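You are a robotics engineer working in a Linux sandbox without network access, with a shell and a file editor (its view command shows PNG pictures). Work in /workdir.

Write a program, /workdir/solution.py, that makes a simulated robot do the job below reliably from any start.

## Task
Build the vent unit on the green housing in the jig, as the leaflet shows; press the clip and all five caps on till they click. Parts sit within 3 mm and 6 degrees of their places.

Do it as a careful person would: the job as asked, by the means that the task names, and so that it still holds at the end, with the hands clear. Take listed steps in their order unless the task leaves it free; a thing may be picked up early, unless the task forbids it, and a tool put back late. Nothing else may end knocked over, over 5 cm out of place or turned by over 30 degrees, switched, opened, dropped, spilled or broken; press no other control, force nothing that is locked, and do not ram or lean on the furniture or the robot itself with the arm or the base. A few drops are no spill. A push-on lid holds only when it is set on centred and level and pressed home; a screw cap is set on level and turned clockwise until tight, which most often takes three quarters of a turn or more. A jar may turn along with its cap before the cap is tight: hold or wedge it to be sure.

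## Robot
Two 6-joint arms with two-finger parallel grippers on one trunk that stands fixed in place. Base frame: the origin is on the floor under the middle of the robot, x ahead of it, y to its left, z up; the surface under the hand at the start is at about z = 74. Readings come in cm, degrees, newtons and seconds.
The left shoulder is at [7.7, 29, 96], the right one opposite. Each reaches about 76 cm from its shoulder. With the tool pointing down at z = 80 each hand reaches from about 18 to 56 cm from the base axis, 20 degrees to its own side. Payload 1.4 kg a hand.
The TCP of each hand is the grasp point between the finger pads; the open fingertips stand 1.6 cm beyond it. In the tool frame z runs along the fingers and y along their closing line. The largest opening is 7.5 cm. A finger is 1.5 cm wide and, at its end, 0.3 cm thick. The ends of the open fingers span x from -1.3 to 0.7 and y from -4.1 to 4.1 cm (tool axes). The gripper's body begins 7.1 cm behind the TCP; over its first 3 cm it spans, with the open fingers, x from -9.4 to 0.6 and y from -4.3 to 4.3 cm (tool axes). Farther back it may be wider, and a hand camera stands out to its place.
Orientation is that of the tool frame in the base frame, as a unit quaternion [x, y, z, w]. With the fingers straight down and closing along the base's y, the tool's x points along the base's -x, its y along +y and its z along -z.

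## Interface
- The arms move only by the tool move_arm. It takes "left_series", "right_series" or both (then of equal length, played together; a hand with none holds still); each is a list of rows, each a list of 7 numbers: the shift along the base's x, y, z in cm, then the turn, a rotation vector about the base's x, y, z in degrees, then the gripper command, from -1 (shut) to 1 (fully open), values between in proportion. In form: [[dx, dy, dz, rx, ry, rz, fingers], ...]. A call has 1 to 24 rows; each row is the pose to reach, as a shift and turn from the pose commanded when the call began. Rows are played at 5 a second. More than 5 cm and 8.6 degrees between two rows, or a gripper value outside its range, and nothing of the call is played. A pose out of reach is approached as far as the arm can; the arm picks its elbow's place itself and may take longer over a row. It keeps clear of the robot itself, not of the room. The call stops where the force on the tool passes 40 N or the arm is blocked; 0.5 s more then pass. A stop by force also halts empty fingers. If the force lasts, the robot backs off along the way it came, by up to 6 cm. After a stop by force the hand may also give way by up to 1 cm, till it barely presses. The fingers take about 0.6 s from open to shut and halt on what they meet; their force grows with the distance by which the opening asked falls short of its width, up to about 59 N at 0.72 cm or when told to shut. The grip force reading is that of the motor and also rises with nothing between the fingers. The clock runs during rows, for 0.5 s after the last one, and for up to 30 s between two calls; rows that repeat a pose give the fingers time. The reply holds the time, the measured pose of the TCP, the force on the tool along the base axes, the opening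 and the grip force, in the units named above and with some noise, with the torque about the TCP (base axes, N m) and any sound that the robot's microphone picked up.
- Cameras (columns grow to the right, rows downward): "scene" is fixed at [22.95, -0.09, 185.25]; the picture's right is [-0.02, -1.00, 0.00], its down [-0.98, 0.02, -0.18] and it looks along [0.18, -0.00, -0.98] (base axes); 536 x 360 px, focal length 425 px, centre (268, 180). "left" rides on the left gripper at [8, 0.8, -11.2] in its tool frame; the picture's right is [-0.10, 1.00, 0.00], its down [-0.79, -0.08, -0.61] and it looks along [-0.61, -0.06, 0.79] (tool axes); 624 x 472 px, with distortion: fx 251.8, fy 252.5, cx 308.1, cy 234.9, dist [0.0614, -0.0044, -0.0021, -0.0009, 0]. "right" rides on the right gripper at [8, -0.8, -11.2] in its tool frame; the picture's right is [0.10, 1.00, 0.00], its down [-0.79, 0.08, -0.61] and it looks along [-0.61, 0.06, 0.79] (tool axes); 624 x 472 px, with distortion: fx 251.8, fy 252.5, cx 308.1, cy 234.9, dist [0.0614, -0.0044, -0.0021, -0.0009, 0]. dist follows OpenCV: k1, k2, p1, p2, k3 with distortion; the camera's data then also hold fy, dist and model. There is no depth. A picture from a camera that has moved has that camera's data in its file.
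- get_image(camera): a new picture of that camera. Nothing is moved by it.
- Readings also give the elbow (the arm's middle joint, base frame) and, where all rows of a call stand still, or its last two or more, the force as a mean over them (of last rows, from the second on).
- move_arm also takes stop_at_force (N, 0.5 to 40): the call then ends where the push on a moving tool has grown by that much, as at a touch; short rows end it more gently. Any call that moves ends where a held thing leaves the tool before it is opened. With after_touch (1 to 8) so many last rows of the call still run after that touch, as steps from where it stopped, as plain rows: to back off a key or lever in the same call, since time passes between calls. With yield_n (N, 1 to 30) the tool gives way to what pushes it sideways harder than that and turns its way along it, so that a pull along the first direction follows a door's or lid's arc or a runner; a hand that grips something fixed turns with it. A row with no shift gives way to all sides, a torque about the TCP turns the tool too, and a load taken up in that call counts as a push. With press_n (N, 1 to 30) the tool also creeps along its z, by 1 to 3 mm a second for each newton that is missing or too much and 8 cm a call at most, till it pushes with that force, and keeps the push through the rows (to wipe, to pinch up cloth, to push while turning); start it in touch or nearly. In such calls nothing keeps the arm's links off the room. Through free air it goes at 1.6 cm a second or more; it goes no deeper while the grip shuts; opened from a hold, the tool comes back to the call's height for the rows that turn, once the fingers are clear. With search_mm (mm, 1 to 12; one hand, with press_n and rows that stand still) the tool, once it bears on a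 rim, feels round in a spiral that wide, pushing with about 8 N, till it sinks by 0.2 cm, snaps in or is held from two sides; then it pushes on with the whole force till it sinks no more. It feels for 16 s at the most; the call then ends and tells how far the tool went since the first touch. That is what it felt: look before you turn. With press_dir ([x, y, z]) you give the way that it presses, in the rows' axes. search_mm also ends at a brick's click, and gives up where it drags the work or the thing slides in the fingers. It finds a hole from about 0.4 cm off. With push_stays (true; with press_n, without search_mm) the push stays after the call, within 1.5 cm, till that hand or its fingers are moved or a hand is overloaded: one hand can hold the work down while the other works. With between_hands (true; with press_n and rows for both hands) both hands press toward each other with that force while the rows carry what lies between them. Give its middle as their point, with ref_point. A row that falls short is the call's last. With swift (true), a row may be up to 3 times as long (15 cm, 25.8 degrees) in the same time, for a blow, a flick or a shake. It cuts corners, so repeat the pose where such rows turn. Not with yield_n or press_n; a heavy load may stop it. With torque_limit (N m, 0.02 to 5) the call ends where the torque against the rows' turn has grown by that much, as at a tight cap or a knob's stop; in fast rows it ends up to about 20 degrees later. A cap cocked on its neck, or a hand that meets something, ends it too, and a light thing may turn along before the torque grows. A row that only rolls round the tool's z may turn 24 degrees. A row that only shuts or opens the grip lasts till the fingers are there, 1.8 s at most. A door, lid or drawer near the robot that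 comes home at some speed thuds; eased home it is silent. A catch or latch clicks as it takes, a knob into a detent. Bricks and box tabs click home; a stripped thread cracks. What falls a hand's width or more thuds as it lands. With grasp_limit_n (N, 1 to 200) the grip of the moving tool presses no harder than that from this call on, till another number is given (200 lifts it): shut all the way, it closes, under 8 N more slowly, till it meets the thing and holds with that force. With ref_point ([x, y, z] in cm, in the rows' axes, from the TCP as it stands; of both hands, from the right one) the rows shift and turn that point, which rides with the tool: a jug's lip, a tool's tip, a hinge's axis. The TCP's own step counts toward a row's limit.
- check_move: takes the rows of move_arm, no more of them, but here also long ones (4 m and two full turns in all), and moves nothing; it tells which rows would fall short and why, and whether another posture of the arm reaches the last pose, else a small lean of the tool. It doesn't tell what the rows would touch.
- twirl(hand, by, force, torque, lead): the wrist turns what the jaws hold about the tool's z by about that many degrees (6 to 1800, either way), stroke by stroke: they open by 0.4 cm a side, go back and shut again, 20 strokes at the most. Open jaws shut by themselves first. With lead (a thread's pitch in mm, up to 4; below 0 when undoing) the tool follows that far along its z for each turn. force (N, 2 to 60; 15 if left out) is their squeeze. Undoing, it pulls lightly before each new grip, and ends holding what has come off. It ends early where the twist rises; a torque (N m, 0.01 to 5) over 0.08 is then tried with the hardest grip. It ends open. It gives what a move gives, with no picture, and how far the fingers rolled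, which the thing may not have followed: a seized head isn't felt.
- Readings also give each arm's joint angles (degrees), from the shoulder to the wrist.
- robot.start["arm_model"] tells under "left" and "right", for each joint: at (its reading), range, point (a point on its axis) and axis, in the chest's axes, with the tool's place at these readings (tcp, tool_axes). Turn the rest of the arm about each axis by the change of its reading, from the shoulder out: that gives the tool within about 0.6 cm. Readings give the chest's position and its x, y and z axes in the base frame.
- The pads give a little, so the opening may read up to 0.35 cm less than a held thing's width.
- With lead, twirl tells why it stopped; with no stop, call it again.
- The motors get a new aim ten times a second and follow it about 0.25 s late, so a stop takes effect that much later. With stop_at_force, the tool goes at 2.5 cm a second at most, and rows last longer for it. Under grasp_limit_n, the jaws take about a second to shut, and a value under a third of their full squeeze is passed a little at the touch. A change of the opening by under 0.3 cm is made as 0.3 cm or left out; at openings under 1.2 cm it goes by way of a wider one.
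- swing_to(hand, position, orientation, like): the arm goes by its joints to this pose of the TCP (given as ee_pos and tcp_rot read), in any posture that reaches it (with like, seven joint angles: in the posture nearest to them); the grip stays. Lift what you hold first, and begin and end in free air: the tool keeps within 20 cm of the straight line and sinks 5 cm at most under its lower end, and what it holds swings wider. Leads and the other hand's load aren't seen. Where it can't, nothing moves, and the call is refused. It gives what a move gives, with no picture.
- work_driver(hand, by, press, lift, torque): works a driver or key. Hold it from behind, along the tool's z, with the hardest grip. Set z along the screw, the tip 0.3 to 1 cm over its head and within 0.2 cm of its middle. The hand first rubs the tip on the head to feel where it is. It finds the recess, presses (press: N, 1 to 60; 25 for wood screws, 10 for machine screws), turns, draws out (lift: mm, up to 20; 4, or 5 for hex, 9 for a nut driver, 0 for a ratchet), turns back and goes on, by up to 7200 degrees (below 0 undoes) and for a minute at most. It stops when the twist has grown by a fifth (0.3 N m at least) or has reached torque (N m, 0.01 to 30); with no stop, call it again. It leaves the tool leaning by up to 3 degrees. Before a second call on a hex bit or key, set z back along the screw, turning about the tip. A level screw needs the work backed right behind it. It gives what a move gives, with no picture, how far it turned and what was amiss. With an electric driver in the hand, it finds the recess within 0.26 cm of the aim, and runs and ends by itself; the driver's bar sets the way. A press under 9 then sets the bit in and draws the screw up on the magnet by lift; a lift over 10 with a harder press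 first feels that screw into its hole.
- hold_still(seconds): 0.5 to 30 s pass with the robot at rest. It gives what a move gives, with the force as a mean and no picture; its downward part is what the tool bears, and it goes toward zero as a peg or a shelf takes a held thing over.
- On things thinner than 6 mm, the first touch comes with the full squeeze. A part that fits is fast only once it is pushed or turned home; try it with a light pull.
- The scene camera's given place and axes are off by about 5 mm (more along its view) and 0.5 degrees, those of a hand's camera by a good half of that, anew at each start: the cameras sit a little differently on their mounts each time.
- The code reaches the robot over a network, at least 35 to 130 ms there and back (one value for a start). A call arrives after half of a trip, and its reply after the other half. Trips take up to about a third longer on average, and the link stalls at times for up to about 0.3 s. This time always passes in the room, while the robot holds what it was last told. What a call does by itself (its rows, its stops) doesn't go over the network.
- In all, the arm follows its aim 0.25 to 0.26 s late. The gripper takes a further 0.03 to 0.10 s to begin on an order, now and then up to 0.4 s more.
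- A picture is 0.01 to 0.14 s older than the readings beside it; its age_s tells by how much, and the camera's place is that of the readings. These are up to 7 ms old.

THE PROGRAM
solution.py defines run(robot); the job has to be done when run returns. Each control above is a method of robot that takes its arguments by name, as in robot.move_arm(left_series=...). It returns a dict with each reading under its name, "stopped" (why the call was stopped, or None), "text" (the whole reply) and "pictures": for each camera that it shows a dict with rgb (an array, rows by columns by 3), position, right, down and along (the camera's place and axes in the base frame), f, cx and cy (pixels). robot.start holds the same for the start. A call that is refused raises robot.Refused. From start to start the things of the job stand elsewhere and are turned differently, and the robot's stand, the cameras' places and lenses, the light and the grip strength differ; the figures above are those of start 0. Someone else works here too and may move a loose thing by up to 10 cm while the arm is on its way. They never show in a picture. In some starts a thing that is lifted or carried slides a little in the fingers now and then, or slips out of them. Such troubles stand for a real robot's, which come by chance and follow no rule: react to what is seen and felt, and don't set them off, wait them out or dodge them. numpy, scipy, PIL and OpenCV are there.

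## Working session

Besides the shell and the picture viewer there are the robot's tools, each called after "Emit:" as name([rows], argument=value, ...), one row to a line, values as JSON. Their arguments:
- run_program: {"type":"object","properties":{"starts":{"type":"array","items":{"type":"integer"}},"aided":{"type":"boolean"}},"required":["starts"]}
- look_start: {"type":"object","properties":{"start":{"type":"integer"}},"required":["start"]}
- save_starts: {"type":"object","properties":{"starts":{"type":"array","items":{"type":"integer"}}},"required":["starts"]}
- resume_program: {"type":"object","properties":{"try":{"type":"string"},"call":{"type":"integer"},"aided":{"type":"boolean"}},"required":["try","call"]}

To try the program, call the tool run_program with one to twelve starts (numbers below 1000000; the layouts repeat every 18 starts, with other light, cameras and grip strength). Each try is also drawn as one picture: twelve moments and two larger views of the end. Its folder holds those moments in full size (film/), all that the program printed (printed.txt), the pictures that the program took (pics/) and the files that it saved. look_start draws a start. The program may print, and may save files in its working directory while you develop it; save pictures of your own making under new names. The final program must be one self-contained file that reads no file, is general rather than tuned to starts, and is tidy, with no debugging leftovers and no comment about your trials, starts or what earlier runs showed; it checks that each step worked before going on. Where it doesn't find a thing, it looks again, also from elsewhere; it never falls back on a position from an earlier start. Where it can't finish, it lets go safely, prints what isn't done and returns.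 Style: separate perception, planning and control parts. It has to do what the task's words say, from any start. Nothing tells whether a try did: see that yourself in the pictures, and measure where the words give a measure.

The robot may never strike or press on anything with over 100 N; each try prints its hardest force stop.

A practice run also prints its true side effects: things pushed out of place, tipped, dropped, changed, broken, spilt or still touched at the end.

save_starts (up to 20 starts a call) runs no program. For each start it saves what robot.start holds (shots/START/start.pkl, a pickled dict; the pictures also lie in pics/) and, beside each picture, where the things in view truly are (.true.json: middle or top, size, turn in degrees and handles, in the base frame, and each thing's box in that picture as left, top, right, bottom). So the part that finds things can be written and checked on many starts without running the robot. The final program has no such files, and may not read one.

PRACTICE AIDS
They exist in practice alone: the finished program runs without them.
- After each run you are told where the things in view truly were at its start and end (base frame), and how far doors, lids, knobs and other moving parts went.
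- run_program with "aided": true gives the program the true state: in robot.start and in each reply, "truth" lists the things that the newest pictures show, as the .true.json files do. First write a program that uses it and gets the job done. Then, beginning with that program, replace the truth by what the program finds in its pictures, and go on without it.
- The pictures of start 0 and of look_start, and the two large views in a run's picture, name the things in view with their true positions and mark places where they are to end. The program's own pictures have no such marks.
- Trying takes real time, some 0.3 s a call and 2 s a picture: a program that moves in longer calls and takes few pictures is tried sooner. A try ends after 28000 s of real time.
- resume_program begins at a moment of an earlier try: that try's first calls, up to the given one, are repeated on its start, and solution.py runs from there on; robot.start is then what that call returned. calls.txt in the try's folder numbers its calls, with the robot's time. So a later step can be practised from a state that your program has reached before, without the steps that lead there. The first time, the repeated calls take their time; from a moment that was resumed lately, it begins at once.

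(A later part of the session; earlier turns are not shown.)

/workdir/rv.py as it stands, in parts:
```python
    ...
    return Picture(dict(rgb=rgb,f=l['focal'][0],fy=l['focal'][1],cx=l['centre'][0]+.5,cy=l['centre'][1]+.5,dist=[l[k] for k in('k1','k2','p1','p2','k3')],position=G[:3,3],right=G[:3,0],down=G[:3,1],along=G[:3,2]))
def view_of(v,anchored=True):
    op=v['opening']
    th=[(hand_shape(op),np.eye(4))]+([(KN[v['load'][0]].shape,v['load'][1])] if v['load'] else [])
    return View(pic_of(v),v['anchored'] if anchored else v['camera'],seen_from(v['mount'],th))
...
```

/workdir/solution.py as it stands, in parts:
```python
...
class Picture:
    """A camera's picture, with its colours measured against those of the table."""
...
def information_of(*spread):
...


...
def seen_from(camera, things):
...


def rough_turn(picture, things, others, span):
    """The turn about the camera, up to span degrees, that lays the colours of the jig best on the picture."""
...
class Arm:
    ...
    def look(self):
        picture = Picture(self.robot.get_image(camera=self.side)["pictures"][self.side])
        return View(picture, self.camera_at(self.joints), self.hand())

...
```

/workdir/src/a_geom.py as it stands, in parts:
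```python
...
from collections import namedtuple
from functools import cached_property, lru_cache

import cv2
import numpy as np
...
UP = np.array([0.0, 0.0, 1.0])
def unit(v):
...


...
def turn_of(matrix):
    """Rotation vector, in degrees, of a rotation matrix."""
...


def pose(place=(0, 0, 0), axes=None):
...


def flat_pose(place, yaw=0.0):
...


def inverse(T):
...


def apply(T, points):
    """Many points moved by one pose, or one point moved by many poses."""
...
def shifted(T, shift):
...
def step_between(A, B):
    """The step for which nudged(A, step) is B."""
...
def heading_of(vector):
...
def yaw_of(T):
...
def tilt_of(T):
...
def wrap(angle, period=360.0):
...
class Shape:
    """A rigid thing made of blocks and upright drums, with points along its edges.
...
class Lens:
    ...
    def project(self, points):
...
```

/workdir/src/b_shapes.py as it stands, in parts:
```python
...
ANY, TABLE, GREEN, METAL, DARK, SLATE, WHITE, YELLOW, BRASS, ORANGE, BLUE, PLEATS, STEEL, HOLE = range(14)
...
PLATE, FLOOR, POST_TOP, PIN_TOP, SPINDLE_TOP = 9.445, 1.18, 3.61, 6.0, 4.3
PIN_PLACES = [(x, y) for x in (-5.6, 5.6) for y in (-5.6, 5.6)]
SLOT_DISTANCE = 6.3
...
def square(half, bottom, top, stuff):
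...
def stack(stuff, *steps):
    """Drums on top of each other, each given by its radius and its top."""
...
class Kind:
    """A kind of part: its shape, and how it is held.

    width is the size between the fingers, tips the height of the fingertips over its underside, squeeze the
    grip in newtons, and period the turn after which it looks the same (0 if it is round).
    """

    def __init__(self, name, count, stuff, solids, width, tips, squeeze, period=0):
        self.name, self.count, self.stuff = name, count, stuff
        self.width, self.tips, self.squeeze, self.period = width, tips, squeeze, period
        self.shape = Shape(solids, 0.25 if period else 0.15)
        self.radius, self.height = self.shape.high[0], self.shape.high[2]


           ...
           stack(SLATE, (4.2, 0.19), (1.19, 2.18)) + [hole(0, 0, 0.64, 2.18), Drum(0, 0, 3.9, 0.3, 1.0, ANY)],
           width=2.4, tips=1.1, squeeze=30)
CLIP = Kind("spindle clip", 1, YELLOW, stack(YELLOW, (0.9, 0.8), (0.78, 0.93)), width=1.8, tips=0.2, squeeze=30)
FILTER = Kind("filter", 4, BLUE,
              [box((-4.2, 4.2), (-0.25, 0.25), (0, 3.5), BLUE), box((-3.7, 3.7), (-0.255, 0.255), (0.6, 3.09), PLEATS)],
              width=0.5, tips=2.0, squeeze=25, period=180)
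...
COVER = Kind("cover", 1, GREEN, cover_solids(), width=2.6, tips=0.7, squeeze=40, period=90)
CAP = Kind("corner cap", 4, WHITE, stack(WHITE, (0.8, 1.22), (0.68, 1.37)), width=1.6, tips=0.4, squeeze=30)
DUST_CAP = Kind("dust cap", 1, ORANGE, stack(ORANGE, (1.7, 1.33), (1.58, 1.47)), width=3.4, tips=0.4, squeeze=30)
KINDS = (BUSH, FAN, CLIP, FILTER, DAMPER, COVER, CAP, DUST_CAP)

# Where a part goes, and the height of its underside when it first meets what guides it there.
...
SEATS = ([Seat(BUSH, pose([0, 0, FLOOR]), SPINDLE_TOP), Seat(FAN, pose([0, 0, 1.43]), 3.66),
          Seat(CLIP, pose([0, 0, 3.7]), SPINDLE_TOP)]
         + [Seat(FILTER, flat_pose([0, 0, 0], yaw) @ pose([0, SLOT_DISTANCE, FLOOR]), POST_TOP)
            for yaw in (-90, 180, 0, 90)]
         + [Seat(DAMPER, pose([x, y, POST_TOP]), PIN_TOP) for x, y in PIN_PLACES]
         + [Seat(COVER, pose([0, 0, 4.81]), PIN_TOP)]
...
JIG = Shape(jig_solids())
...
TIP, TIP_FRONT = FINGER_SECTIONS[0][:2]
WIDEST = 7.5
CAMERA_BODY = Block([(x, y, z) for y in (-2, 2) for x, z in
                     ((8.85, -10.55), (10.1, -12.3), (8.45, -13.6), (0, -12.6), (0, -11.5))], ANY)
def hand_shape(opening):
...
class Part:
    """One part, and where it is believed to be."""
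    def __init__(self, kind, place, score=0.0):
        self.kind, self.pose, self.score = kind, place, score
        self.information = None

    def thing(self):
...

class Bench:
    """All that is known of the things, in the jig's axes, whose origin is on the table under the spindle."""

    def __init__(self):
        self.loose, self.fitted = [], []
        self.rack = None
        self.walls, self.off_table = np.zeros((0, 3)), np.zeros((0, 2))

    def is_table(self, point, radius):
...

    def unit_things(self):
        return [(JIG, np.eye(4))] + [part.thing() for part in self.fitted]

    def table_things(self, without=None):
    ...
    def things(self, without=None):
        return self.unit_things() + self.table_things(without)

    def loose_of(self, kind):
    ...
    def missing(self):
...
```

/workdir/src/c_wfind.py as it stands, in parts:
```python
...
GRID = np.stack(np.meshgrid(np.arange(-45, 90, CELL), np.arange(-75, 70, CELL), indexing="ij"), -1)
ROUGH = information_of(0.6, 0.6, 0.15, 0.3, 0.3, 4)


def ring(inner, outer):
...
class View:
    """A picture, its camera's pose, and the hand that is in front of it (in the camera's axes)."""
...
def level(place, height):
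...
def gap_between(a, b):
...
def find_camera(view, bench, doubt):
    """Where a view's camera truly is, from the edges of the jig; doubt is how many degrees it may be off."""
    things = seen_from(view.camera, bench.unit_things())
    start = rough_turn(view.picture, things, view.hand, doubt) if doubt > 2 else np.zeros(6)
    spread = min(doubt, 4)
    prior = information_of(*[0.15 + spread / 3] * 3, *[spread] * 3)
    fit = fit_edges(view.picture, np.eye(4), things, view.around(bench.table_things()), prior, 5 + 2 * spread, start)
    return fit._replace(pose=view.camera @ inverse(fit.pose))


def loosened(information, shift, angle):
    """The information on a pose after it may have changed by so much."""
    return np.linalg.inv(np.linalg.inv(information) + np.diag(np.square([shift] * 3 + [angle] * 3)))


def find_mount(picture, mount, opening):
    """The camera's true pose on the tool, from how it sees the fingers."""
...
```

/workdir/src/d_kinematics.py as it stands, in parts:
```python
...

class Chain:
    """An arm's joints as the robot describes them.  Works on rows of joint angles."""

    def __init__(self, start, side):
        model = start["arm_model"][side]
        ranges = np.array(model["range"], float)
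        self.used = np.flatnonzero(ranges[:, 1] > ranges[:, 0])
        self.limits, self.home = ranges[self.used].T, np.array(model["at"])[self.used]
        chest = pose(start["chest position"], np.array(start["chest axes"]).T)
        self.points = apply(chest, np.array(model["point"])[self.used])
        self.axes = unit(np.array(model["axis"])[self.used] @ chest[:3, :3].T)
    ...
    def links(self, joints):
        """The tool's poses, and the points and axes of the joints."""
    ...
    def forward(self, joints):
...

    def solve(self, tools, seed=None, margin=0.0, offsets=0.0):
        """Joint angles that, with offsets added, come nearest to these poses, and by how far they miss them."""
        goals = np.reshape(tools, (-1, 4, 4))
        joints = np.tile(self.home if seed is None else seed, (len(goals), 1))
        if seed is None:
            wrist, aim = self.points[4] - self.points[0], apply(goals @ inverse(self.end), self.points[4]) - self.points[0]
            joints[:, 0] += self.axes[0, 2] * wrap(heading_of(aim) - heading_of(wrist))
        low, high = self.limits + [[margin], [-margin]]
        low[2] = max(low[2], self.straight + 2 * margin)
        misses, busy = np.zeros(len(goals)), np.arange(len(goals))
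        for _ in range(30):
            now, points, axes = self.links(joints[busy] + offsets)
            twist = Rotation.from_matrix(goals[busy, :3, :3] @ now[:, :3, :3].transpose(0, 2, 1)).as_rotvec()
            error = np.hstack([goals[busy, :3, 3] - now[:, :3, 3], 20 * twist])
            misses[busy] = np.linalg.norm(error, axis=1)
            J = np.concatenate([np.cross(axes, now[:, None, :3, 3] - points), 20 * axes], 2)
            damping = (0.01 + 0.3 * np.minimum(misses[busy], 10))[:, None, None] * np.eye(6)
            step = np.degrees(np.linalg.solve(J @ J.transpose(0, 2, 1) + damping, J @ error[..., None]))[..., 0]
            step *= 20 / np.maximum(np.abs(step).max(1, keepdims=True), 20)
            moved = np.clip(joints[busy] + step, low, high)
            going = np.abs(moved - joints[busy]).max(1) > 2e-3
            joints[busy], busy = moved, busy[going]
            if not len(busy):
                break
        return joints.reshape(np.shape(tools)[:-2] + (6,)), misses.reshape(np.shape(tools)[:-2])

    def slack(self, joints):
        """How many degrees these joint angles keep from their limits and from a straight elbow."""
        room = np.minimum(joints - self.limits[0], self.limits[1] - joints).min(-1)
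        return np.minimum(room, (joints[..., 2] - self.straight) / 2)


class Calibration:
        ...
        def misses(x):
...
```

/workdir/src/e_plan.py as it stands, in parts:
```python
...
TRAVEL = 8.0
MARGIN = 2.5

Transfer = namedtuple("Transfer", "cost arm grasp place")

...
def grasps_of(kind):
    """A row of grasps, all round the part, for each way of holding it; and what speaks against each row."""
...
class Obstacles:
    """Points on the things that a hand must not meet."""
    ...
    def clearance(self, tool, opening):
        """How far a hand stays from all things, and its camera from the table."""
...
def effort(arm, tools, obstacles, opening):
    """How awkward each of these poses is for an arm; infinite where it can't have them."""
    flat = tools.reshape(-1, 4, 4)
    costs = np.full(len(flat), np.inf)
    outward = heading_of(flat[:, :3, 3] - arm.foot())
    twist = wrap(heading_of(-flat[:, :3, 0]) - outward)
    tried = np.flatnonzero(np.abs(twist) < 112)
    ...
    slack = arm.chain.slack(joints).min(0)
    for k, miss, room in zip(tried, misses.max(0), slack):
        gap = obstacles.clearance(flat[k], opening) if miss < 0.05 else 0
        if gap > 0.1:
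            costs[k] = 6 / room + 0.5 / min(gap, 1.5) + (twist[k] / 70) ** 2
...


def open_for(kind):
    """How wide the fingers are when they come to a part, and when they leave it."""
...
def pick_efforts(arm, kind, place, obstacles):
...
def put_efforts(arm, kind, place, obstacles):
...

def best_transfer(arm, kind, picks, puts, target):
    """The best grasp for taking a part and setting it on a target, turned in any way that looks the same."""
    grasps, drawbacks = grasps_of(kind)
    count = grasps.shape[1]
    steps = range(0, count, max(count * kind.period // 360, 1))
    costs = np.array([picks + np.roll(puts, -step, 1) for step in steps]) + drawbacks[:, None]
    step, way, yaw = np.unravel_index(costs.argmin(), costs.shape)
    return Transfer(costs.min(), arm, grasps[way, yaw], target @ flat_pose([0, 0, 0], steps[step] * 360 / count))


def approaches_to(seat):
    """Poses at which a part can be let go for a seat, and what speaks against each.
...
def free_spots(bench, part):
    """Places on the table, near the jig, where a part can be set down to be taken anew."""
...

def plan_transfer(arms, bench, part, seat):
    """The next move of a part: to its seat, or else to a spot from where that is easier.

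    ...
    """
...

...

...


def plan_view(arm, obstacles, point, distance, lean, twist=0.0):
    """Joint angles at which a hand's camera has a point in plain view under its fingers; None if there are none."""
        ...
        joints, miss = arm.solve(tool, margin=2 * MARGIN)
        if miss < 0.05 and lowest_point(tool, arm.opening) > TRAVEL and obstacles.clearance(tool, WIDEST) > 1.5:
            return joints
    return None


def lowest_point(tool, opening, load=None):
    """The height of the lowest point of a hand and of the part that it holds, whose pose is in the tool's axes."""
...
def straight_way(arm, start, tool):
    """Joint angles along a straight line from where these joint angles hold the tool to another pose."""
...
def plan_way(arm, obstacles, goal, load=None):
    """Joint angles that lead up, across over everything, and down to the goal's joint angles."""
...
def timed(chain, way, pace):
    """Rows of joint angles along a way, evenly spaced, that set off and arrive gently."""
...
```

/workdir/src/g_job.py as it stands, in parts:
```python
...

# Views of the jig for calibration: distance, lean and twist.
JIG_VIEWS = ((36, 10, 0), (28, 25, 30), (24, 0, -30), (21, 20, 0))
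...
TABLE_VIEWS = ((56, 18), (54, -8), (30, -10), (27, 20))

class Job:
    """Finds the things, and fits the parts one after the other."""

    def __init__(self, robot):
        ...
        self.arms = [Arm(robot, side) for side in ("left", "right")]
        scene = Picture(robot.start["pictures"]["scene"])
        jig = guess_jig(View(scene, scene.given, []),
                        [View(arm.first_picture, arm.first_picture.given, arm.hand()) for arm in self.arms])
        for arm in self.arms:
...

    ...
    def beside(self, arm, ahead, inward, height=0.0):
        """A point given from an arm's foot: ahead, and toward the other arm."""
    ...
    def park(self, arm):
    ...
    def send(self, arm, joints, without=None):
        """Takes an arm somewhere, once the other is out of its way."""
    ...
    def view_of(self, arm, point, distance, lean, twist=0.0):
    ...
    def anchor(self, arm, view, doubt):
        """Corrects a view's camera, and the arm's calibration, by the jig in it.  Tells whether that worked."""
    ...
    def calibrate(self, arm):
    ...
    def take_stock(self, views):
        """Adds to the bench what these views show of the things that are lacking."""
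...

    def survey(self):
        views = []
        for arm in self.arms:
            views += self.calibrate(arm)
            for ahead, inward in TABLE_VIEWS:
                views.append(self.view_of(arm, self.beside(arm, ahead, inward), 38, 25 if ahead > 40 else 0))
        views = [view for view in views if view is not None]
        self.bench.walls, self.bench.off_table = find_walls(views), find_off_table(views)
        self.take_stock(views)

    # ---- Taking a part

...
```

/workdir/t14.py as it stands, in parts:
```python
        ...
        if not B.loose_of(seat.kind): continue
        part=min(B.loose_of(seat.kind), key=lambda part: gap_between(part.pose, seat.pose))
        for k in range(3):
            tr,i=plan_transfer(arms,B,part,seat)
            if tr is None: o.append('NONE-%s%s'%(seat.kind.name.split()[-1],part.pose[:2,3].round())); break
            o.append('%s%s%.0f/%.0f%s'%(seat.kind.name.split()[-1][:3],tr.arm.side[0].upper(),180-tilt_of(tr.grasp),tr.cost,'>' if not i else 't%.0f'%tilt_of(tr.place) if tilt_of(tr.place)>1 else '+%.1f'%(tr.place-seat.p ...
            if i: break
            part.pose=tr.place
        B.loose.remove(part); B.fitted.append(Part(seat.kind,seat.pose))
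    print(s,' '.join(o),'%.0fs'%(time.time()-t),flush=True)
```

View /workdir/v/m.png

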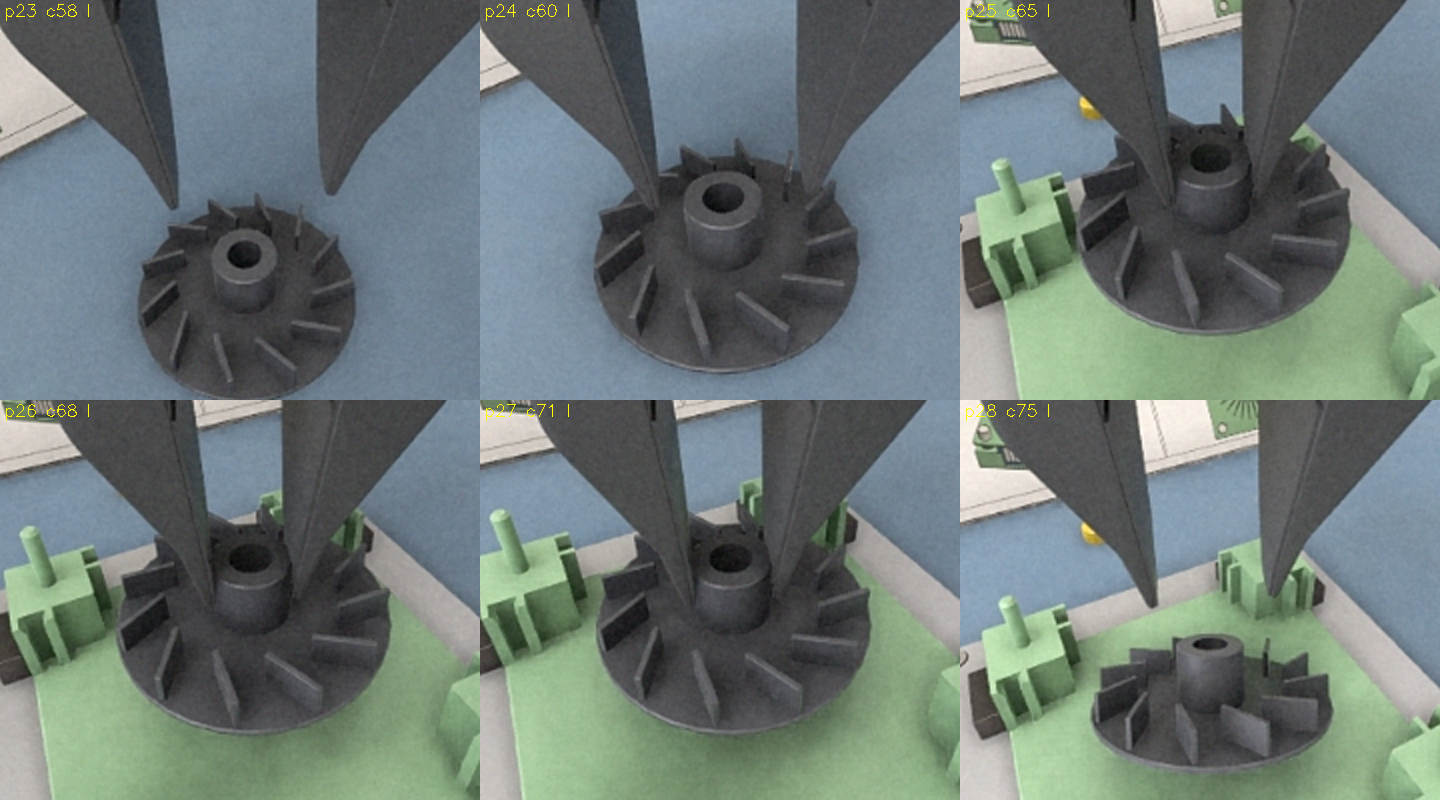

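```bash
cd /workdir && cp -r src old/src_012 && python3 - <<'E'
import re
def sub(f,a,b,n=1):
    t=open(f).read(); assert t.count(a)>=1,(f,a); open(f,'w').write(t.replace(a,b) if n==0 else t.replace(a,b,n))
K='src/d_kinematics.py'
sub(K,'''    def solve(self, tools, seed=None, margin=0.0, offsets=0.0):''','''    def refine(self, joints, tool):
        """Coarse readings of the joints, made to agree with the reading of the tool's pose."""
        now, points, axes = (rows[0] for rows in self.links(joints))
        J = np.hstack([np.radians(np.cross(axes, now[:3, 3] - points)), axes])
        error = np.r_[(tool - now)[:3, 3], turn_of(tool @ inverse(now))]
        return joints + J @ np.linalg.solve(J.T @ J + np.diag([0.03] * 3 + [1.5] * 3), error)

    def solve(self, tools, seed=None, margin=0.0, offsets=0.0):''')
sub(K,'''        """How many degrees these joint angles keep from their limits and from a straight elbow."""
        room = np.minimum(joints - self.limits[0], self.limits[1] - joints).min(-1)
        return np.minimum(room, (joints[..., 2] - self.straight) / 2)
''','''        """About how many degrees these joint angles keep from their limits, a straight elbow and the trunk."""
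        room = np.minimum(joints - self.limits[0], self.limits[1] - joints).min(-1)
        corners = apply(self.forward(joints)[..., None, :, :], HAND_CORNERS[:, None])[..., 0, :]
        gap = (np.abs(corners) - TRUNK_CORNER).max(-1).min(-1)
        return np.min([room, (joints[..., 2] - self.straight) / 2, 3 * gap], 0)
''')
sub(K,'''

class Chain:''','''
TRUNK_CORNER = np.array([16.7, 49.0, 86.2])
HAND_CORNERS = np.vstack([block.corners for block in hand_shape(WIDEST).blocks + [CAMERA_BODY]])


class Chain:''')
P='src/e_plan.py'
sub(P,"        gap = obstacles.clearance(flat[k], opening) if miss < 0.05 else 0\n","        gap = obstacles.clearance(flat[k], opening) if miss < 0.05 and room > 1.5 else 0\n")
sub(P,"        if miss < 0.05 and lowest_point(tool, arm.opening) > TRAVEL and obstacles.clearance(tool, WIDEST) > 1.5:\n",
"        reached = miss < 0.05 and arm.chain.slack(joints) > MARGIN\n        if reached and lowest_point(tool, arm.opening) > TRAVEL and obstacles.clearance(tool, WIDEST) > 1.5:\n")
t=open(P).read(); a=t.index('def plan_transfer'); b=t.index('def plan_view')
t=t[:a]+'''def plan_transfer(arms, bench, seat):
    """The next move for a seat: a part goes to it, or else to a spot from where that is easier; None if none can."""
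    kind, parts = seat.kind, bench.loose_of(seat.kind)
    around = {part: Obstacles(bench, part) for part in parts}
    picks = {part: {arm: pick_efforts(arm, kind, part.pose, around[part]) for arm in arms} for part in parts}
    puts = [(arm, put_efforts(arm, kind, target, around[parts[0]]) + drawback, target)
            for arm in arms for target, drawback in approaches_to(seat)]

    def to_seat(part, picks):
        return min((best_transfer(part, arm, picks[arm], *put, seat) for arm, *put in puts), key=cost_of)

    best = min((to_seat(part, picks[part]) for part in parts), key=cost_of)
    limit = best.cost - 1.5
    if best.cost > 7 and kind is not FILTER:
        part = min(parts, key=lambda part: min(costs.min() for costs in picks[part].values()))
        spots = sorted(free_spots(bench, part), key=lambda spot: sum(gap_between(spot, pose(a.foot())) ** 2 for a in arms))
        for spot in spots[:18:3]:
            there = {arm: pick_efforts(arm, kind, spot, around[part]) for arm in arms}
            first = min((best_transfer(part, arm, picks[part][arm], there[arm], spot) for arm in arms), key=cost_of)
            cost = 0.3 * first.cost + to_seat(part, there).cost
            if cost < limit:
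                best, limit = first, cost
    return best if np.isfinite(best.cost) else None


'''+t[b:]
t=t.replace('Transfer = namedtuple("Transfer", "cost arm grasp place")','''# The move of a part to a place; seat is None where that place is on the table.
Transfer = namedtuple("Transfer", "cost part arm grasp place seat")
cost_of = attrgetter("cost")''')
t=t.replace('def best_transfer(arm, kind, picks, puts, target):','def best_transfer(part, arm, picks, puts, target, seat=None):')
t=t.replace('''    grasps, drawbacks = grasps_of(kind)
    count = grasps.shape[1]
    steps = range(0, count, max(count * kind.period // 360, 1))''','''    grasps, drawbacks = grasps_of(part.kind)
    count = grasps.shape[1]
    steps = range(0, count, max(count * part.kind.period // 360, 1))''')
t=t.replace('''    return Transfer(costs.min(), arm, grasps[way, yaw], target @ flat_pose([0, 0, 0], steps[step] * 360 / count))''','''    place = target @ flat_pose([0, 0, 0], steps[step] * 360 / count)
    return Transfer(costs.min(), part, arm, grasps[way, yaw], place, seat)''')
open(P,'w').write(t)
sub('src/a_geom.py','from functools import cached_property, lru_cache\n','from functools import cached_property, lru_cache\nfrom operator import attrgetter\n')
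S='src/b_shapes.py'
sub(S,"PIN_PLACES = [(x, y) for x in (-5.6, 5.6) for y in (-5.6, 5.6)]","PIN_PLACES = [(x, y) for x in (5.6, -5.6) for y in (-5.6, 5.6)]")
sub(S,'''    grip in newtons, and period the turn after which it looks the same (0 if it is round).
    """

    def __init__(self, name, count, stuff, solids, width, tips, squeeze, period=0):
        self.name, self.count, self.stuff = name, count, stuff
        self.width, self.tips, self.squeeze, self.period = width, tips, squeeze, period
        self.shape = Shape(solids, 0.25 if period else 0.15)
        self.radius, self.height = self.shape.high[0], self.shape.high[2]
''','''    grip in newtons, period the turn after which it looks the same (0 if it is round), and clicks tells whether
    it has to be pressed on.
    """

    def __init__(self, name, count, stuff, solids, width, tips, squeeze, period=0, clicks=False):
        self.name, self.count, self.stuff = name, count, stuff
        self.width, self.tips, self.squeeze, self.period, self.clicks = width, tips, squeeze, period, clicks
        self.shape = Shape(solids, 0.25 if period else 0.15)
        self.radius, self.height = self.shape.high[0], self.shape.high[2]
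        self.small = self.radius < 2
''')
sub(S,'''CLIP = Kind("spindle clip", 1, YELLOW, stack(YELLOW, (0.9, 0.8), (0.78, 0.93)), width=1.8, tips=0.2, squeeze=30)''','''CLIP = Kind("spindle clip", 1, YELLOW, stack(YELLOW, (0.9, 0.8), (0.78, 0.93)),
            width=1.8, tips=0.25, squeeze=35, clicks=True)''')
sub(S,'''CAP = Kind("corner cap", 4, WHITE, stack(WHITE, (0.8, 1.22), (0.68, 1.37)), width=1.6, tips=0.4, squeeze=30)
DUST_CAP = Kind("dust cap", 1, ORANGE, stack(ORANGE, (1.7, 1.33), (1.58, 1.47)), width=3.4, tips=0.4, squeeze=30)''','''CAP = Kind("corner cap", 4, WHITE, stack(WHITE, (0.8, 1.22), (0.68, 1.37)),
           width=1.6, tips=0.5, squeeze=35, clicks=True)
DUST_CAP = Kind("dust cap", 1, ORANGE, stack(ORANGE, (1.7, 1.33), (1.58, 1.47)),
                width=3.4, tips=0.4, squeeze=35, clicks=True)''')
sub(S,"width=2.4, tips=1.1, squeeze=30)","width=2.4, tips=0.9, squeeze=30)")
sub(S,'''        self.kind, self.pose, self.score = kind, place, score
        self.information = None
''','''        self.kind, self.pose, self.score = kind, place, score
''')
sub(S,'''class Bench:''','''class Load(Part):
    """A part in a hand; its pose is in the tool's axes.

    The hinge lies between the pads, with its y along the closing line and its z up the part.  The slip is the
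    step about the hinge by which the part has moved since it was taken.
    """

    def __init__(self, kind, held):
        super().__init__(kind, held)
        up = held[:3, 2]
        ahead = unit(np.cross([0, 1, 0], up))
        self.hinge = pose([0, 0, TIP - 0.4], np.array([ahead, np.cross(up, ahead), up]).T)
        self.taken, self.slip = held, np.zeros(6)

    def move_hinge(self, moved):
        self.slip, self.pose = step_between(self.hinge, moved), moved @ inverse(self.hinge) @ self.taken


class Bench:''')
F='src/c_wfind.py'
sub(F,'''def loosened(information, shift, angle):
    """The information on a pose after it may have changed by so much."""
    return np.linalg.inv(np.linalg.inv(information) + np.diag(np.square([shift] * 3 + [angle] * 3)))
''','''def find_load(view, mount, load, bench):
    """How a part sits in the fingers: the fit of its hinge, in the tool's axes."""
    back = inverse(mount)
    others = view.hand[:1] + View(view.picture, view.camera, []).around(bench.things())
    fits = []
    for start, reach in ((load.slip, 8), (np.zeros(6), 16), (np.array([0, 0, -0.5, 0, 0, 0]), 16)):
        things = [(load.kind.shape, back @ load.taken)]
        fits.append(fit_edges(view.picture, back @ load.hinge, things, others, SLIP, reach, start))
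        if fits[-1].support > 0.7:
            break
    fit = max(fits, key=lambda fit: fit.support)
    return fit._replace(pose=mount @ fit.pose)
''')
sub(F,"ROUGH = information_of(0.6, 0.6, 0.15, 0.3, 0.3, 4)\n","ROUGH = information_of(0.6, 0.6, 0.15, 0.3, 0.3, 4)\nSLIP = information_of(0.08, 0.06, 0.3, 1.0, 3.0, 2.0)\n")
sub(F,'''    things = seen_from(view.camera, bench.unit_things())
    start = rough_turn(view.picture, things, view.hand, doubt) if doubt > 2 else np.zeros(6)
    spread = min(doubt, 4)
    prior = information_of(*[0.15 + spread / 3] * 3, *[spread] * 3)
    fit = fit_edges(view.picture, np.eye(4), things, view.around(bench.table_things()), prior, 5 + 2 * spread, start)
''','''    jig, *others = seen_from(view.camera, bench.unit_things())
    start = rough_turn(view.picture, [jig] + others, view.hand, doubt) if doubt > 2 else np.zeros(6)
    spread = min(doubt, 4)
    prior = information_of(*[0.15 + spread / 3] * 3, *[spread] * 3)
    others += view.around(bench.table_things())
    fit = fit_edges(view.picture, np.eye(4), [jig], others, prior, 5 + 2 * spread, start)
''')
E
cat > src/f_control.py <<'E'
# ======================================================================================
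# Control
# ======================================================================================


class Trouble(Exception):
    """A step has not worked."""


class Arm:
    """One arm with its gripper and camera.  Its poses are in the jig's axes and are those of the true fingers."""

    LAG = np.array([0.15, 0.35, 0.2, 0.22, 0.2, 0.25])
    MOST_ROWS = 24

    def __init__(self, robot, side):
        self.robot, self.side = robot, side
        self.chain = Chain(robot.start, side)
        self._read(robot.start)
        self.aim, self.grip, self.load = self.joints, 1.0, None
        self.first_picture = Picture(robot.start["pictures"][side])
        given = inverse(self.chain.forward(self.joints)) @ self.first_picture.given
        self.mount = find_mount(self.first_picture, given, self.opening)[0]
        self.calibration, self.correction = None, np.eye(4)
        self.relax()

    def _read(self, reply):
        tool = pose(reply[self.side + "_ee_pos"], Rotation.from_quat(reply[self.side + "_tcp_rot"]).as_matrix())
        self.joints = self.chain.refine(np.array(reply[self.side + "_joint angles"])[self.chain.used], tool)
        self.opening = max(reply[self.side + "_gripper_width"], 0.0)

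    def foot(self):
        return apply(self.calibration.base, self.chain.points[0])

    def camera_at(self, joints):
        return self.correction @ self.calibration.camera(joints)

    def tool_at(self, joints):
        return self.camera_at(joints) @ inverse(self.mount)

    def tool(self):
        return self.tool_at(self.joints)

    def solve(self, tools, seed=None, margin=0.0):
        return self.calibration.solve(inverse(self.correction) @ tools @ self.mount, seed, margin)

    def hand(self):
        """The hand and its load, in the camera's axes."""
        things = [(hand_shape(self.opening), np.eye(4))] + ([] if self.load is None else [self.load.thing()])
        return seen_from(self.mount, things)

    def look(self):
        picture = Picture(self.robot.get_image(camera=self.side)["pictures"][self.side])
        return View(picture, self.camera_at(self.joints), self.hand())

    def learn(self, camera, information):
        """Takes in where the camera has been seen to be."""
        self.calibration.learn(self.joints, camera, information)
        self.correction = camera @ inverse(self.calibration.camera(self.joints))

    def relax(self):
        """Aims at where the arm is.  That ends any push, and makes the aim known again."""
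        self.aim = self.joints
        tool, like = self.chain.forward(self.aim), np.zeros(7)
        like[self.chain.used] = self.aim
        try:
            self._read(self.robot.swing_to(hand=self.side, position=tool[:3, 3].tolist(), like=like.tolist(),
                                           orientation=Rotation.from_matrix(tool[:3, :3]).as_quat().tolist()))
        except self.robot.Refused:
            pass

    def play(self, rows, **options):
        """Plays rows of joint angles in one call."""
        begin = self.chain.forward(self.aim)
        series = [[float(v) for v in (*(tool - begin)[:3, 3], *turn_of(tool @ inverse(begin)), self.grip)]
                  for tool in self.chain.forward(np.array(rows))]
        reply = self.robot.move_arm(**{self.side + "_series": series}, **options)
        self._read(reply)
        self.aim = rows[-1]
        if reply["stopped"] or "out of reach" in reply["text"] or "press_n" in options:
            self.relax()
        return reply

    def follow(self, way, pace=1.0):
        """Moves along a way of joint angles, aiming a little beyond its end to make up for friction."""
        rows = timed(self.chain, np.vstack([self.aim, way]), pace)
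        heading = np.clip((rows[-1] - np.vstack([self.joints, rows])[-min(4, len(rows) + 1)]) / 0.3, -1, 1)
        rows = np.vstack([rows[:-1], [rows[-1] + self.LAG * heading] * 2, rows[-1:]])
        for some in np.array_split(rows, -(-len(rows) // self.MOST_ROWS)):
            stopped = self.play(some)["stopped"]
            if stopped:
                raise Trouble("the %s arm was stopped: %s" % (self.side, stopped))

    def travel(self, obstacles, goal):
        """Goes up, across and down to these joint angles."""
        way = plan_way(self, obstacles, goal, self.load)
        self.correction = np.eye(4)
        self.follow(way)

    def move_to(self, tool, pace=0.35):
        self.follow(straight_way(self, self.aim, tool), pace)

    def settle(self, tool, tolerance):
        """Brings the fingertips to a pose by small pushes, for the joints stick and slip."""
        wanted = self.solve(tool, self.joints)[0]
        for _ in range(4):
            if np.linalg.norm(apply(self.tool(), TIP * UP) - apply(tool, TIP * UP)) < tolerance:
                break
            push = wanted + self.LAG * np.clip((wanted - self.joints) / 0.15, -1, 1)
            self.play([push, push, wanted])

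    def lower(self, tool, point, step, tolerance=np.inf, steering=0.5):
        """Feels its way down to a pose in steps, keeping a point of the tool over its place.

        Tells whether it got there; if not, it rests lightly on what is in the way.
        """
        aim, goal = self.tool_at(self.aim), apply(tool, point)
        lowest, stalled, waits = apply(self.tool(), point)[2] - goal[2], -0.6, 0
        while True:
            miss = apply(self.tool(), point) - goal
            if miss[2] < lowest - 0.08:
                lowest, stalled = miss[2], 0.0
            down = np.clip(miss[2] - 1.0, step, 1.2) if miss[2] > step / 2 else 0.0
            waits += down == 0
            if waits > 8 or (down == 0 and np.linalg.norm(miss[:2]) < tolerance):
                return True
            if stalled > 0.5:
                return False
            twist = wrap(heading_of(self.tool()[:3, 1]) - heading_of(tool[:3, 1]))
            place = apply(aim, point) - np.r_[steering * miss[:2], down]
            aim = flat_pose(place, -steering * twist) @ pose([0, 0, 0], aim[:3, :3]) @ pose(-point)
            stalled += down
            rows = np.linspace(self.aim, self.solve(aim, self.aim, 0.3)[0], 2 + int(down / 0.4))[1:]
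            if self.play(rows)["stopped"]:
                return False

    def press(self, force, **options):
        """Presses straight down for a moment.  Tells whether a click was heard."""
        text = self.play([self.aim] * 12, press_n=force, press_dir=[0, 0, -1], **options)["text"]
        return any(line.startswith("heard") and ("snap" in line or "click" in line) for line in text.splitlines())

    def ask_opening(self, opening):
        """The fingers go to this opening with the next move."""
        self.grip = float(np.clip(2 * opening / WIDEST - 1, -1, 1))

    def set_opening(self, opening, **options):
        self.ask_opening(opening)
        self.play([self.aim] * 3, **options)


E
python3 - <<'E'
t=open('/workdir/src/g_job.py').read(); a=t.index('    # ---- Taking a part')
t=t[:a]+'''    def look_for(self, part):
        """Looks for a part that isn't where it was believed to be: there first, then all over the table."""
        self.bench.loose.remove(part)
        for distance, lean in ((30, 0), (40, 15)):
            view = self.view_of(self.active, part.pose[:3, 3], distance, lean)
            self.take_stock([view] if view else [])
            if part.kind not in self.bench.missing():
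                return
        self.take_stock(self.table_views())

    # ---- Taking a part

    def measure(self, arm, part, spread, height_spread, reach):
        """Refines the pose of a loose part from a new picture."""
        prior = information_of(spread, spread, height_spread, 0.3, 0.3, 3)
        fit = arm.look().fit(part.kind.shape, part.pose, prior, self.bench.things(part), reach)
        note('  measure %.2f' % fit.support, (fit.pose - part.pose)[:3, 3])  #dev
        if fit.support < 0.5:
            raise Missed("the %s isn't where it was" % part.kind.name)
        part.pose = flat_pose(fit.pose[:3, 3], yaw_of(fit.pose if part.kind.period else part.pose))

    def feel_table(self, arm, part, grasp):
        """Touches the table with the fingers on both sides of a part, to learn how high the hand truly is."""
        touched = not arm.lower(shifted(part.pose @ grasp, -(part.kind.tips + 1.0) * UP), TIP * UP, 0.3)
        height = lowest_point(arm.tool(), arm.opening)
        note('  table', touched, height)  #dev
        if not touched or abs(height) > 0.8:
            raise Missed("the fingers didn't come down beside the %s" % part.kind.name)
        sight = part.pose[:3, 3] - arm.camera_at(arm.joints)[:3, 3]
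        part.pose = shifted(part.pose, sight * (height - part.pose[2, 3]) / sight[2])

    def take(self, arm, part, grasp):
        kind = part.kind
        arm.ask_opening(open_for(kind)[0])
        self.send(arm, arm.solve(shifted(part.pose @ grasp, 6 * UP), margin=MARGIN)[0])
        self.measure(arm, part, 0.8, 0.25, 16)
        arm.move_to(shifted(part.pose @ grasp, (2.0 - kind.tips if kind.small else 0.7) * UP), 0.5)
        if kind.small:
            self.feel_table(arm, part, grasp)
        self.measure(arm, part, 0.3, 0.02 if kind.small else 0.15, 8)
        arm.move_to(part.pose @ grasp)
        arm.settle(part.pose @ grasp, 0.15)
        held = inverse(arm.tool()) @ part.pose
        error = (arm.tool() - part.pose @ grasp)[:3, 3]  #dev
        arm.set_opening(0, grasp_limit_n=kind.squeeze)
        note('  take', arm.side, 'lean %.0f' % (180 - tilt_of(grasp)), 'err', error, 'open', arm.opening)  #dev
        if not holds(arm, kind):
            arm.set_opening(open_for(kind)[0])
            raise Missed("the fingers have missed the %s" % kind.name)
        axis = apply(held, (kind.tips + 0.4) * UP)
        self.bench.loose.remove(part)
        arm.load = Load(kind, shifted(held, [0, -axis[1], 0]))

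    def let_go(self, arm):
        """Opens the fingers and lifts them off the part."""
        arm.relax()
        arm.set_opening(open_for(arm.load.kind)[1])
        arm.load = None
        arm.move_to(shifted(arm.tool(), 4 * UP))

    def set_down(self, arm, place):
        load = arm.load
        self.send(arm, arm.solve(shifted(place @ inverse(load.pose), 2.0 * UP), margin=1)[0])
        arm.lower(shifted(place @ inverse(load.pose), -1.2 * UP), load.pose[:3, 3], 0.3)
        self.bench.loose.append(Part(load.kind, level(arm.tool() @ load.pose, 0)))
        self.let_go(arm)

    # ---- Fitting a part

    def sight(self, arm):
        """Finds the unit and the held part in one picture."""
        if not holds(arm, arm.load.kind):
            raise Dropped("the %s has slipped out of the fingers" % arm.load.kind.name)
        view = arm.look()
        before = arm.tool() @ arm.load.pose  #dev
        fit = find_load(view, arm.mount, arm.load, self.bench)
        if fit.support > 0.4:
            arm.load.move_hinge(fit.pose)
            view = View(view.picture, view.camera, arm.hand())
        middle = arm.tool() @ arm.load.pose  #dev
        ok = self.anchor(arm, view, 1)  #dev
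        note('  load %.2f' % fit.support, len(fit.edges.points), arm.load.slip, 'moved', (middle - before)[:3, 3], 'anchor', ok, (arm.tool() @ arm.load.pose - middle)[:3, 3])  #dev

    def insert(self, arm, seat, place, offset):
        """One go at putting the held part on its seat.  Tells whether it has got there."""
        load = arm.load

        def at(height):
            return place @ pose(np.r_[offset, height - place[2, 3]]) @ inverse(load.pose)

        def lower(height, *how):
            return arm.lower(at(height), load.pose[:3, 3], *how)

        def left_to_go():
            return (arm.tool() @ load.pose - place)[2, 3]

        def where():  #dev
            P = arm.tool() @ load.pose  #dev
            return np.r_[(P - place)[:2, 3], P[2, 3], turn_of(P @ inverse(place))]  #dev

        arm.move_to(at(seat.entry + 2.0))
        lower(seat.entry + 0.7, 0.3)
        self.sight(arm)
        free = lower(seat.entry + 0.22, 0.15, 0.045)
        note('  gate', free, where())  #dev
        free = free and lower(seat.entry - 0.45, 0.15)
        note('  entry', free, where())  #dev
        free = free and lower(place[2, 3] - 0.5 * (place[2, 3] == seat.pose[2, 3]), 0.5, np.inf, 0.0)
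        note('  down', free, where())  #dev
        if seat.kind.clicks:
            clicked = arm.press(30, search_mm=4)
            note('  press', clicked, where(), arm.opening)  #dev
            return clicked
        if left_to_go() > 0.4 and not seat.kind.period:
            arm.press(10, search_mm=4)
            note('  search', where())  #dev
            lower(place[2, 3] - 0.5 * (place[2, 3] == seat.pose[2, 3]), 0.5, np.inf, 0.0)
            note('  down', where())  #dev
        return left_to_go() < 0.4

    def put(self, arm, seat, place):
        above = place @ pose((seat.entry + 2.0 - place[2, 3]) * UP)
        self.send(arm, arm.solve(above @ inverse(arm.load.pose), margin=1)[0])
        self.sight(arm)
        for offset in OFFSETS:
            if self.insert(arm, seat, place, offset):
                break
            arm.look()  #dev
        else:
            raise Trouble("the %s won't go on" % seat.kind.name)
        self.let_go(arm)
        self.bench.fitted.append(Part(seat.kind, seat.pose))
        view = arm.look()
        self.anchor(arm, view, 1)
        fit = view.fit(seat.kind.shape, seat.pose, information_of(0.1, 0.1, 0.5, 3, 3, 1), self.bench.things(self.bench.fitted[-1]), 8)
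        note('  fitted %.2f' % fit.support, step_between(seat.pose, fit.pose))  #dev

    def fill(self, seat):
        for _ in range(6):
            if not self.bench.loose_of(seat.kind):
                raise Trouble("no %s is to be found" % seat.kind.name)
            transfer = plan_transfer(self.arms, self.bench, seat)
            if transfer is None:
                raise Trouble("no arm reaches the %s and its place" % seat.kind.name)
            note(seat.kind.name, 'cost %.1f' % transfer.cost, transfer.part.pose[:2, 3], '->', transfer.place[:3, 3])  #dev
            try:
                self.take(transfer.arm, transfer.part, transfer.grasp)
            except Missed as why:
                note('  MISSED', why)  #dev
                self.look_for(transfer.part)
                continue
            if transfer.seat:
                return self.put(transfer.arm, seat, transfer.place)
            self.set_down(transfer.arm, transfer.place)
        raise Trouble("the %s can't be taken" % seat.kind.name)
'''
t=t.replace('''    def survey(self):
        views = []
        for arm in self.arms:
            views += self.calibrate(arm)
            for ahead, inward in TABLE_VIEWS:
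                views.append(self.view_of(arm, self.beside(arm, ahead, inward), 38, 25 if ahead > 40 else 0))
        views = [view for view in views if view is not None]
''','''    def table_views(self, arms=None):
        views = [self.view_of(arm, self.beside(arm, ahead, inward), 38, 25 if ahead > 40 else 0)
                 for arm in arms or self.arms for ahead, inward in TABLE_VIEWS]
        return [view for view in views if view is not None]

    def survey(self):
        views = [view for arm in self.arms[::-1] for view in self.calibrate(arm) + self.table_views([arm])]
''')
t=t.replace('''

class Job:''','''# Shifts, in a seat's axes, for one go after the other.
OFFSETS = ((0, 0), (0.07, 0), (-0.07, 0), (0, 0.07), (0, -0.07))


class Missed(Trouble):
    """A part wasn't where it was believed to be."""


class Dropped(Trouble):
    """A part has left the fingers."""


def holds(arm, kind):
    return -0.35 < arm.opening - kind.width < 0.2


class Job:''')
open('/workdir/src/g_job.py','w').write(t)
t=open('/workdir/src/b_shapes.py').read()
t=t.replace('''    def unit_things(self):
        return [(JIG, np.eye(4))] + [part.thing() for part in self.fitted]
''','''    def unit_things(self, without=None):
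        return [(JIG, np.eye(4))] + [part.thing() for part in self.fitted if part is not without]
''').replace("return self.unit_things() + self.table_things(without)","return self.unit_things(without) + self.table_things(without)")
open('/workdir/src/b_shapes.py','w').write(t)
E
cat > devlog.py <<'E'
import pickle, time, base64, zlib, traceback, os
np.set_printoptions(precision=2, suppress=True, linewidth=170)
DEV = dict(views=[], moves=[], fits=[], notes=[], states={}, n=0, calls=0, t=0)
def note(*a):
    t=' '.join(('%.2f'%x if isinstance(x,float) else str(x)) for x in a); DEV['notes'].append('[c%d p%d t%.0f] '%(DEV['calls'],DEV['n'],DEV['t'])+t)
class Proxy:
    def __init__(s, robot): s._r = robot; s.start = robot.start; s.Refused = robot.Refused
    def __getattr__(s, name):
        f = getattr(s._r, name)
        def call(**k):
            DEV['calls'] += 1
            try: r = f(**k)
            except s.Refused as e: note('REFUSED', name, e); raise
            DEV['t'] = r.get('t', DEV['t'])
            if 'truth' in r and r['truth']: DEV['truth'] = r['truth']
            if name != 'get_image':
                extra = [l for l in r['text'].split('\n') if not l.startswith(('t:','left_','right_','chest','left joints','right joints'))]
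                if extra: note('    reply', name, ' | '.join(extra)[:330])
            return r
        return call
_look = Arm.look
def look(self):
    v = _look(self); DEV['n'] += 1; v.picture.n = DEV['n']
    DEV['views'].append(dict(n=DEV['n'], side=self.side, png=cv2.imencode('.png', v.picture.rgb.astype(np.uint8))[1], lens=v.picture.lens.__dict__, given=v.picture.given,
        camera=v.camera, anchored=v.camera, joints=self.joints, opening=self.opening, mount=self.mount, load=self.load and (self.load.kind.name, self.load.pose), taken=self.load and self.load.taken, call=DEV['calls'], bench=bench_state(), truth=DEV.get('truth')))
    return v
Arm.look = look
_learn = Arm.learn
def learn(self, camera, information):
    _learn(self, camera, information); DEV['views'][-1]['anchored'] = camera
Arm.learn = learn
def bench_state():
    b = DEV['job'].bench
    return dict(loose=[(p.kind.name,p.pose) for p in b.loose], fitted=[(p.kind.name,p.pose) for p in b.fitted], rack=b.rack)
_play = Arm.play
def play(self, rows, **o):
    before = self.joints, self.aim; r = _play(self, rows, **o)
    DEV['moves'].append(dict(call=DEV['calls'], side=self.side, rows=np.array(rows), before=before, joints=self.joints, options=o, grip=self.grip, tool=self.tool(), reply={k:v for k,v in r.items() if k!='pictures'}))
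    return r
Arm.play = play
_fit = fit_edges
def fit_edges(picture, pivot, things, others, prior, reach, start=np.zeros(6)):
    f = _fit(picture, pivot, things, others, prior, reach, start); e = f.edges
    if hasattr(picture,'n'):
        name = 'jig' if things[0][0] is JIG else ([k.name for k in KINDS if k.shape is things[0][0]]+['other'])[0]
        DEV['fits'].append(dict(n=picture.n, name=name, support=f.support, step=step_between(pivot,f.pose), uv=picture.lens.project(e.points).astype(np.float32), w=e.weights.astype(np.float32), miss=e.misses(np.eye(4)).astype(np.float32) if len(e.points) else [], pose=f.pose))
    return f
_init = Job.__init__
def init(self, robot):
    DEV['job'] = self; _init(self, robot)
Job.__init__ = init
_fill = Job.fill
def fill(self, seat):
    k = [s is seat for s in SEATS].index(True); plain = lambda o, *no: {a: (list(b) if isinstance(b, list) else b) for a, b in o.__dict__.items() if a not in no}
    DEV['states'][k] = dict(call=DEV['calls'], seat=k, bench=bench_state(), rest=plain(self.bench, 'loose', 'fitted'), active=self.active.side,
        arms=[(plain(a, 'robot', 'chain', 'calibration', 'first_picture'), plain(a.chain), plain(a.calibration, 'chain')) for a in self.arms])
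    note('=== seat', k); return _fill(self, seat)
Job.fill = fill
def restored(robot, S):
    def make(cls, d): o = cls.__new__(cls); o.__dict__.update(d); return o
    KN = {k.name: k for k in KINDS}; job = make(Job, dict(robot=robot, bench=Bench(), arms=[])); job.bench.__dict__.update(S['rest']); DEV['job'] = job
    job.bench.loose, job.bench.fitted = ([Part(KN[n], T) for n, T in S['bench'][w]] for w in ('loose', 'fitted'))
    for a, c, k in S['arms']:
        arm = make(Arm, a); arm.robot = robot; arm.chain = make(Chain, c); arm.calibration = make(Calibration, k); arm.calibration.chain = arm.chain; job.arms.append(arm)
    job.active = [a for a in job.arms if a.side == S['active']][0]; DEV['calls'] = S['call']
    return job
def dump(robot):
    job = DEV['job']
    DEV['start'] = {k:v for k,v in robot.start.items() if k!='pictures'}
    DEV['cal'] = {a.side:(a.calibration.base,a.calibration.errors,a.mount) for a in job.arms}
    DEV['walls'] = job.bench.walls; DEV['off'] = job.bench.off_table; DEV['bench']=bench_state(); DEV.pop('job')
    pickle.dump(DEV, open('log.pkl','wb')); open('notes.txt','w').write('\n'.join(DEV['notes'])+'\n')
E
cat > x_job.py <<'E'
def run(robot):
    robot=Proxy(robot)
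    try:
        if STATE:
            S=pickle.loads(zlib.decompress(base64.b64decode(STATE))); job=restored(robot,S); first=S['seat']
        else:
            job=Job(robot); job.survey(); first=0
            note('missing',[k.name for k in job.bench.missing()])
        for seat in SEATS[first:LAST+1]: job.fill(seat)
        job.park(job.active)
    except Exception:
        traceback.print_exc(); note(traceback.format_exc())
    note('cpu %.0f'%time.process_time())
    dump(robot)
E
cat > mk.py <<'E'
"""mk.py [RUN SEAT [LAST]] : dev build, optionally resuming"""
import sys,build,pickle,glob,base64,zlib
build.lib(); state='';last=99
if len(sys.argv)>2:
    run=sorted(glob.glob(f'/workdir/runs/{sys.argv[1]}*'))[0]; S=pickle.load(open(run+'/log.pkl','rb'))['states'][int(sys.argv[2])]
    state=base64.b64encode(zlib.compress(pickle.dumps(S))).decode(); print('resume',run.split('/')[-1],'call',S['call'])
    if len(sys.argv)>3: last=int(sys.argv[3])
elif len(sys.argv)==2: last=int(sys.argv[1])
open('solution.py','w').write(build.text()+'\n\n'+open('devlog.py').read()+f'\nSTATE={state!r}\nLAST={last}\n'+open('x_job.py').read())
E
python3 - <<'E'
t=open('/workdir/t14.py').read()
a=t.index("        part=min(B.loose_of"); b=t.index("        B.loose.remove(part)")
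t=t[:a]+'''        for k in range(3):
            tr=plan_transfer(arms,B,seat)
            if tr is None: part=B.loose_of(seat.kind)[0]; o.append('NONE-%s%s'%(seat.kind.name.split()[-1],part.pose[:2,3].round())); break
            part=tr.part; i=tr.seat
            o.append('%s%s%.0f/%.0f%s'%(seat.kind.name.split()[-1][:3],tr.arm.side[0].upper(),180-tilt_of(tr.grasp),tr.cost,'>' if not i else 't%.0f'%tilt_of(tr.place) if tilt_of(tr.place)>1 else '+%.1f'%(tr.place-seat.pose)[2,3] if (tr.place-seat.pose)[2,3]>.1 else ''))
            if i: break
            part.pose=tr.place
'''+t[b:]
open('/workdir/t14.py','w').write(t)
E
python3 mk.py && python3 t14.py 1 2 4
```

```text
Traceback (most recent call last):
  File "/workdir/t14.py", line 15, in <module>
    tr=plan_transfer(arms,B,seat)
  File "/workdir/lib.py", line 1169, in plan_transfer
    picks = {part: {arm: pick_efforts(arm, kind, part.pose, around[part]) for arm in arms} for part in parts}
                         ~~~~~~~~~~~~^^^^^^^^^^^^^^^^^^^^^^^^^^^^^^^^^^^^
  File "/workdir/lib.py", line 1122, in pick_efforts
    return effort(arm, place @ grasps_of(kind)[0], obstacles, open_for(kind)[0])
  File "/workdir/lib.py", line 1108, in effort
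    slack = arm.chain.slack(joints).min(0)
            ~~~~~~~~~~~~~~~^^^^^^^^
  File "/workdir/lib.py", line 984, in slack
    corners = apply(self.forward(joints)[..., None, :, :], HAND_CORNERS[:, None])[..., 0, :]
              ~~~~~^^^^^^^^^^^^^^^^^^^^^^^^^^^^^^^^^^^^^^^^^^^^^^^^^^^^^^^^^^^^^^
  File "/workdir/lib.py", line 58, in apply
    return np.asarray(points, float) @ np.swapaxes(T[..., :3, :3], -1, -2) + T[..., :3, 3]
           ~~~~~~~~~~~~~~~~~~~~~~~~~~~~~~~~~~~~~~~~~~~~~~~~~~~~~~~~~~~~~~~~^~~~~~~~~~~~~~~
ValueError: operands could not be broadcast together with shapes (2,266,90,1,3) (2,266,1,3) 
```

```bash
cd /workdir && python3 - <<'E'
t=open('src/d_kinematics.py').read()
t=t.replace('''        corners = apply(self.forward(joints)[..., None, :, :], HAND_CORNERS[:, None])[..., 0, :]
        gap = (np.abs(corners) - TRUNK_CORNER).max(-1).min(-1)
''','''        tools = self.forward(joints)[..., :3, :]
        gap = (np.abs(tools[..., :3] @ HAND_CORNERS.T + tools[..., 3:]) - TRUNK_CORNER[:, None]).max(-2).min(-1)
''')
open('src/d_kinematics.py','w').write(t)
E
python3 mk.py && python3 t14.py 1 2 4 13
```

```text
1 busL0/2 wheR27/4 cliL14/4 filL0/2 filL0/2 filL0/2 filL7/2 damL0/4 damL32/6+0.5 damR7/4 damR27/6 covL0/1 capL7/2 capL7/2 capR14/2 capL7/3 9s
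2 busL0/1 wheL21/3 cliL14/3 filL0/2 filL0/2 filL0/2 filL7/2 damL0/4 damL7/3+0.5 damR7/4 damR27/5 covL0/1 capL0/2 capR7/2> capL0/2 capR7/2 capR27/4 11s
4 busL27/4 wheR27/4 cliL27/5 filL37/14t14 filL37/6 filL27/4 filL27/5 damR32/6 damL32/6+0.5 damR14/4 damR27/5 covL27/4 capR32/5 capL37/6 capR14/2 capR46/8> capL14/2 12s
13 busR21/3 wheR27/4 cliL21/4 filL27/8t10 filL27/5 filL14/3 filL21/4 damR21/5 damL32/6+0.5 damR0/3 damR21/4 covL21/3 capR27/4 capL21/4 capR7/2 capL7/2 10s
```

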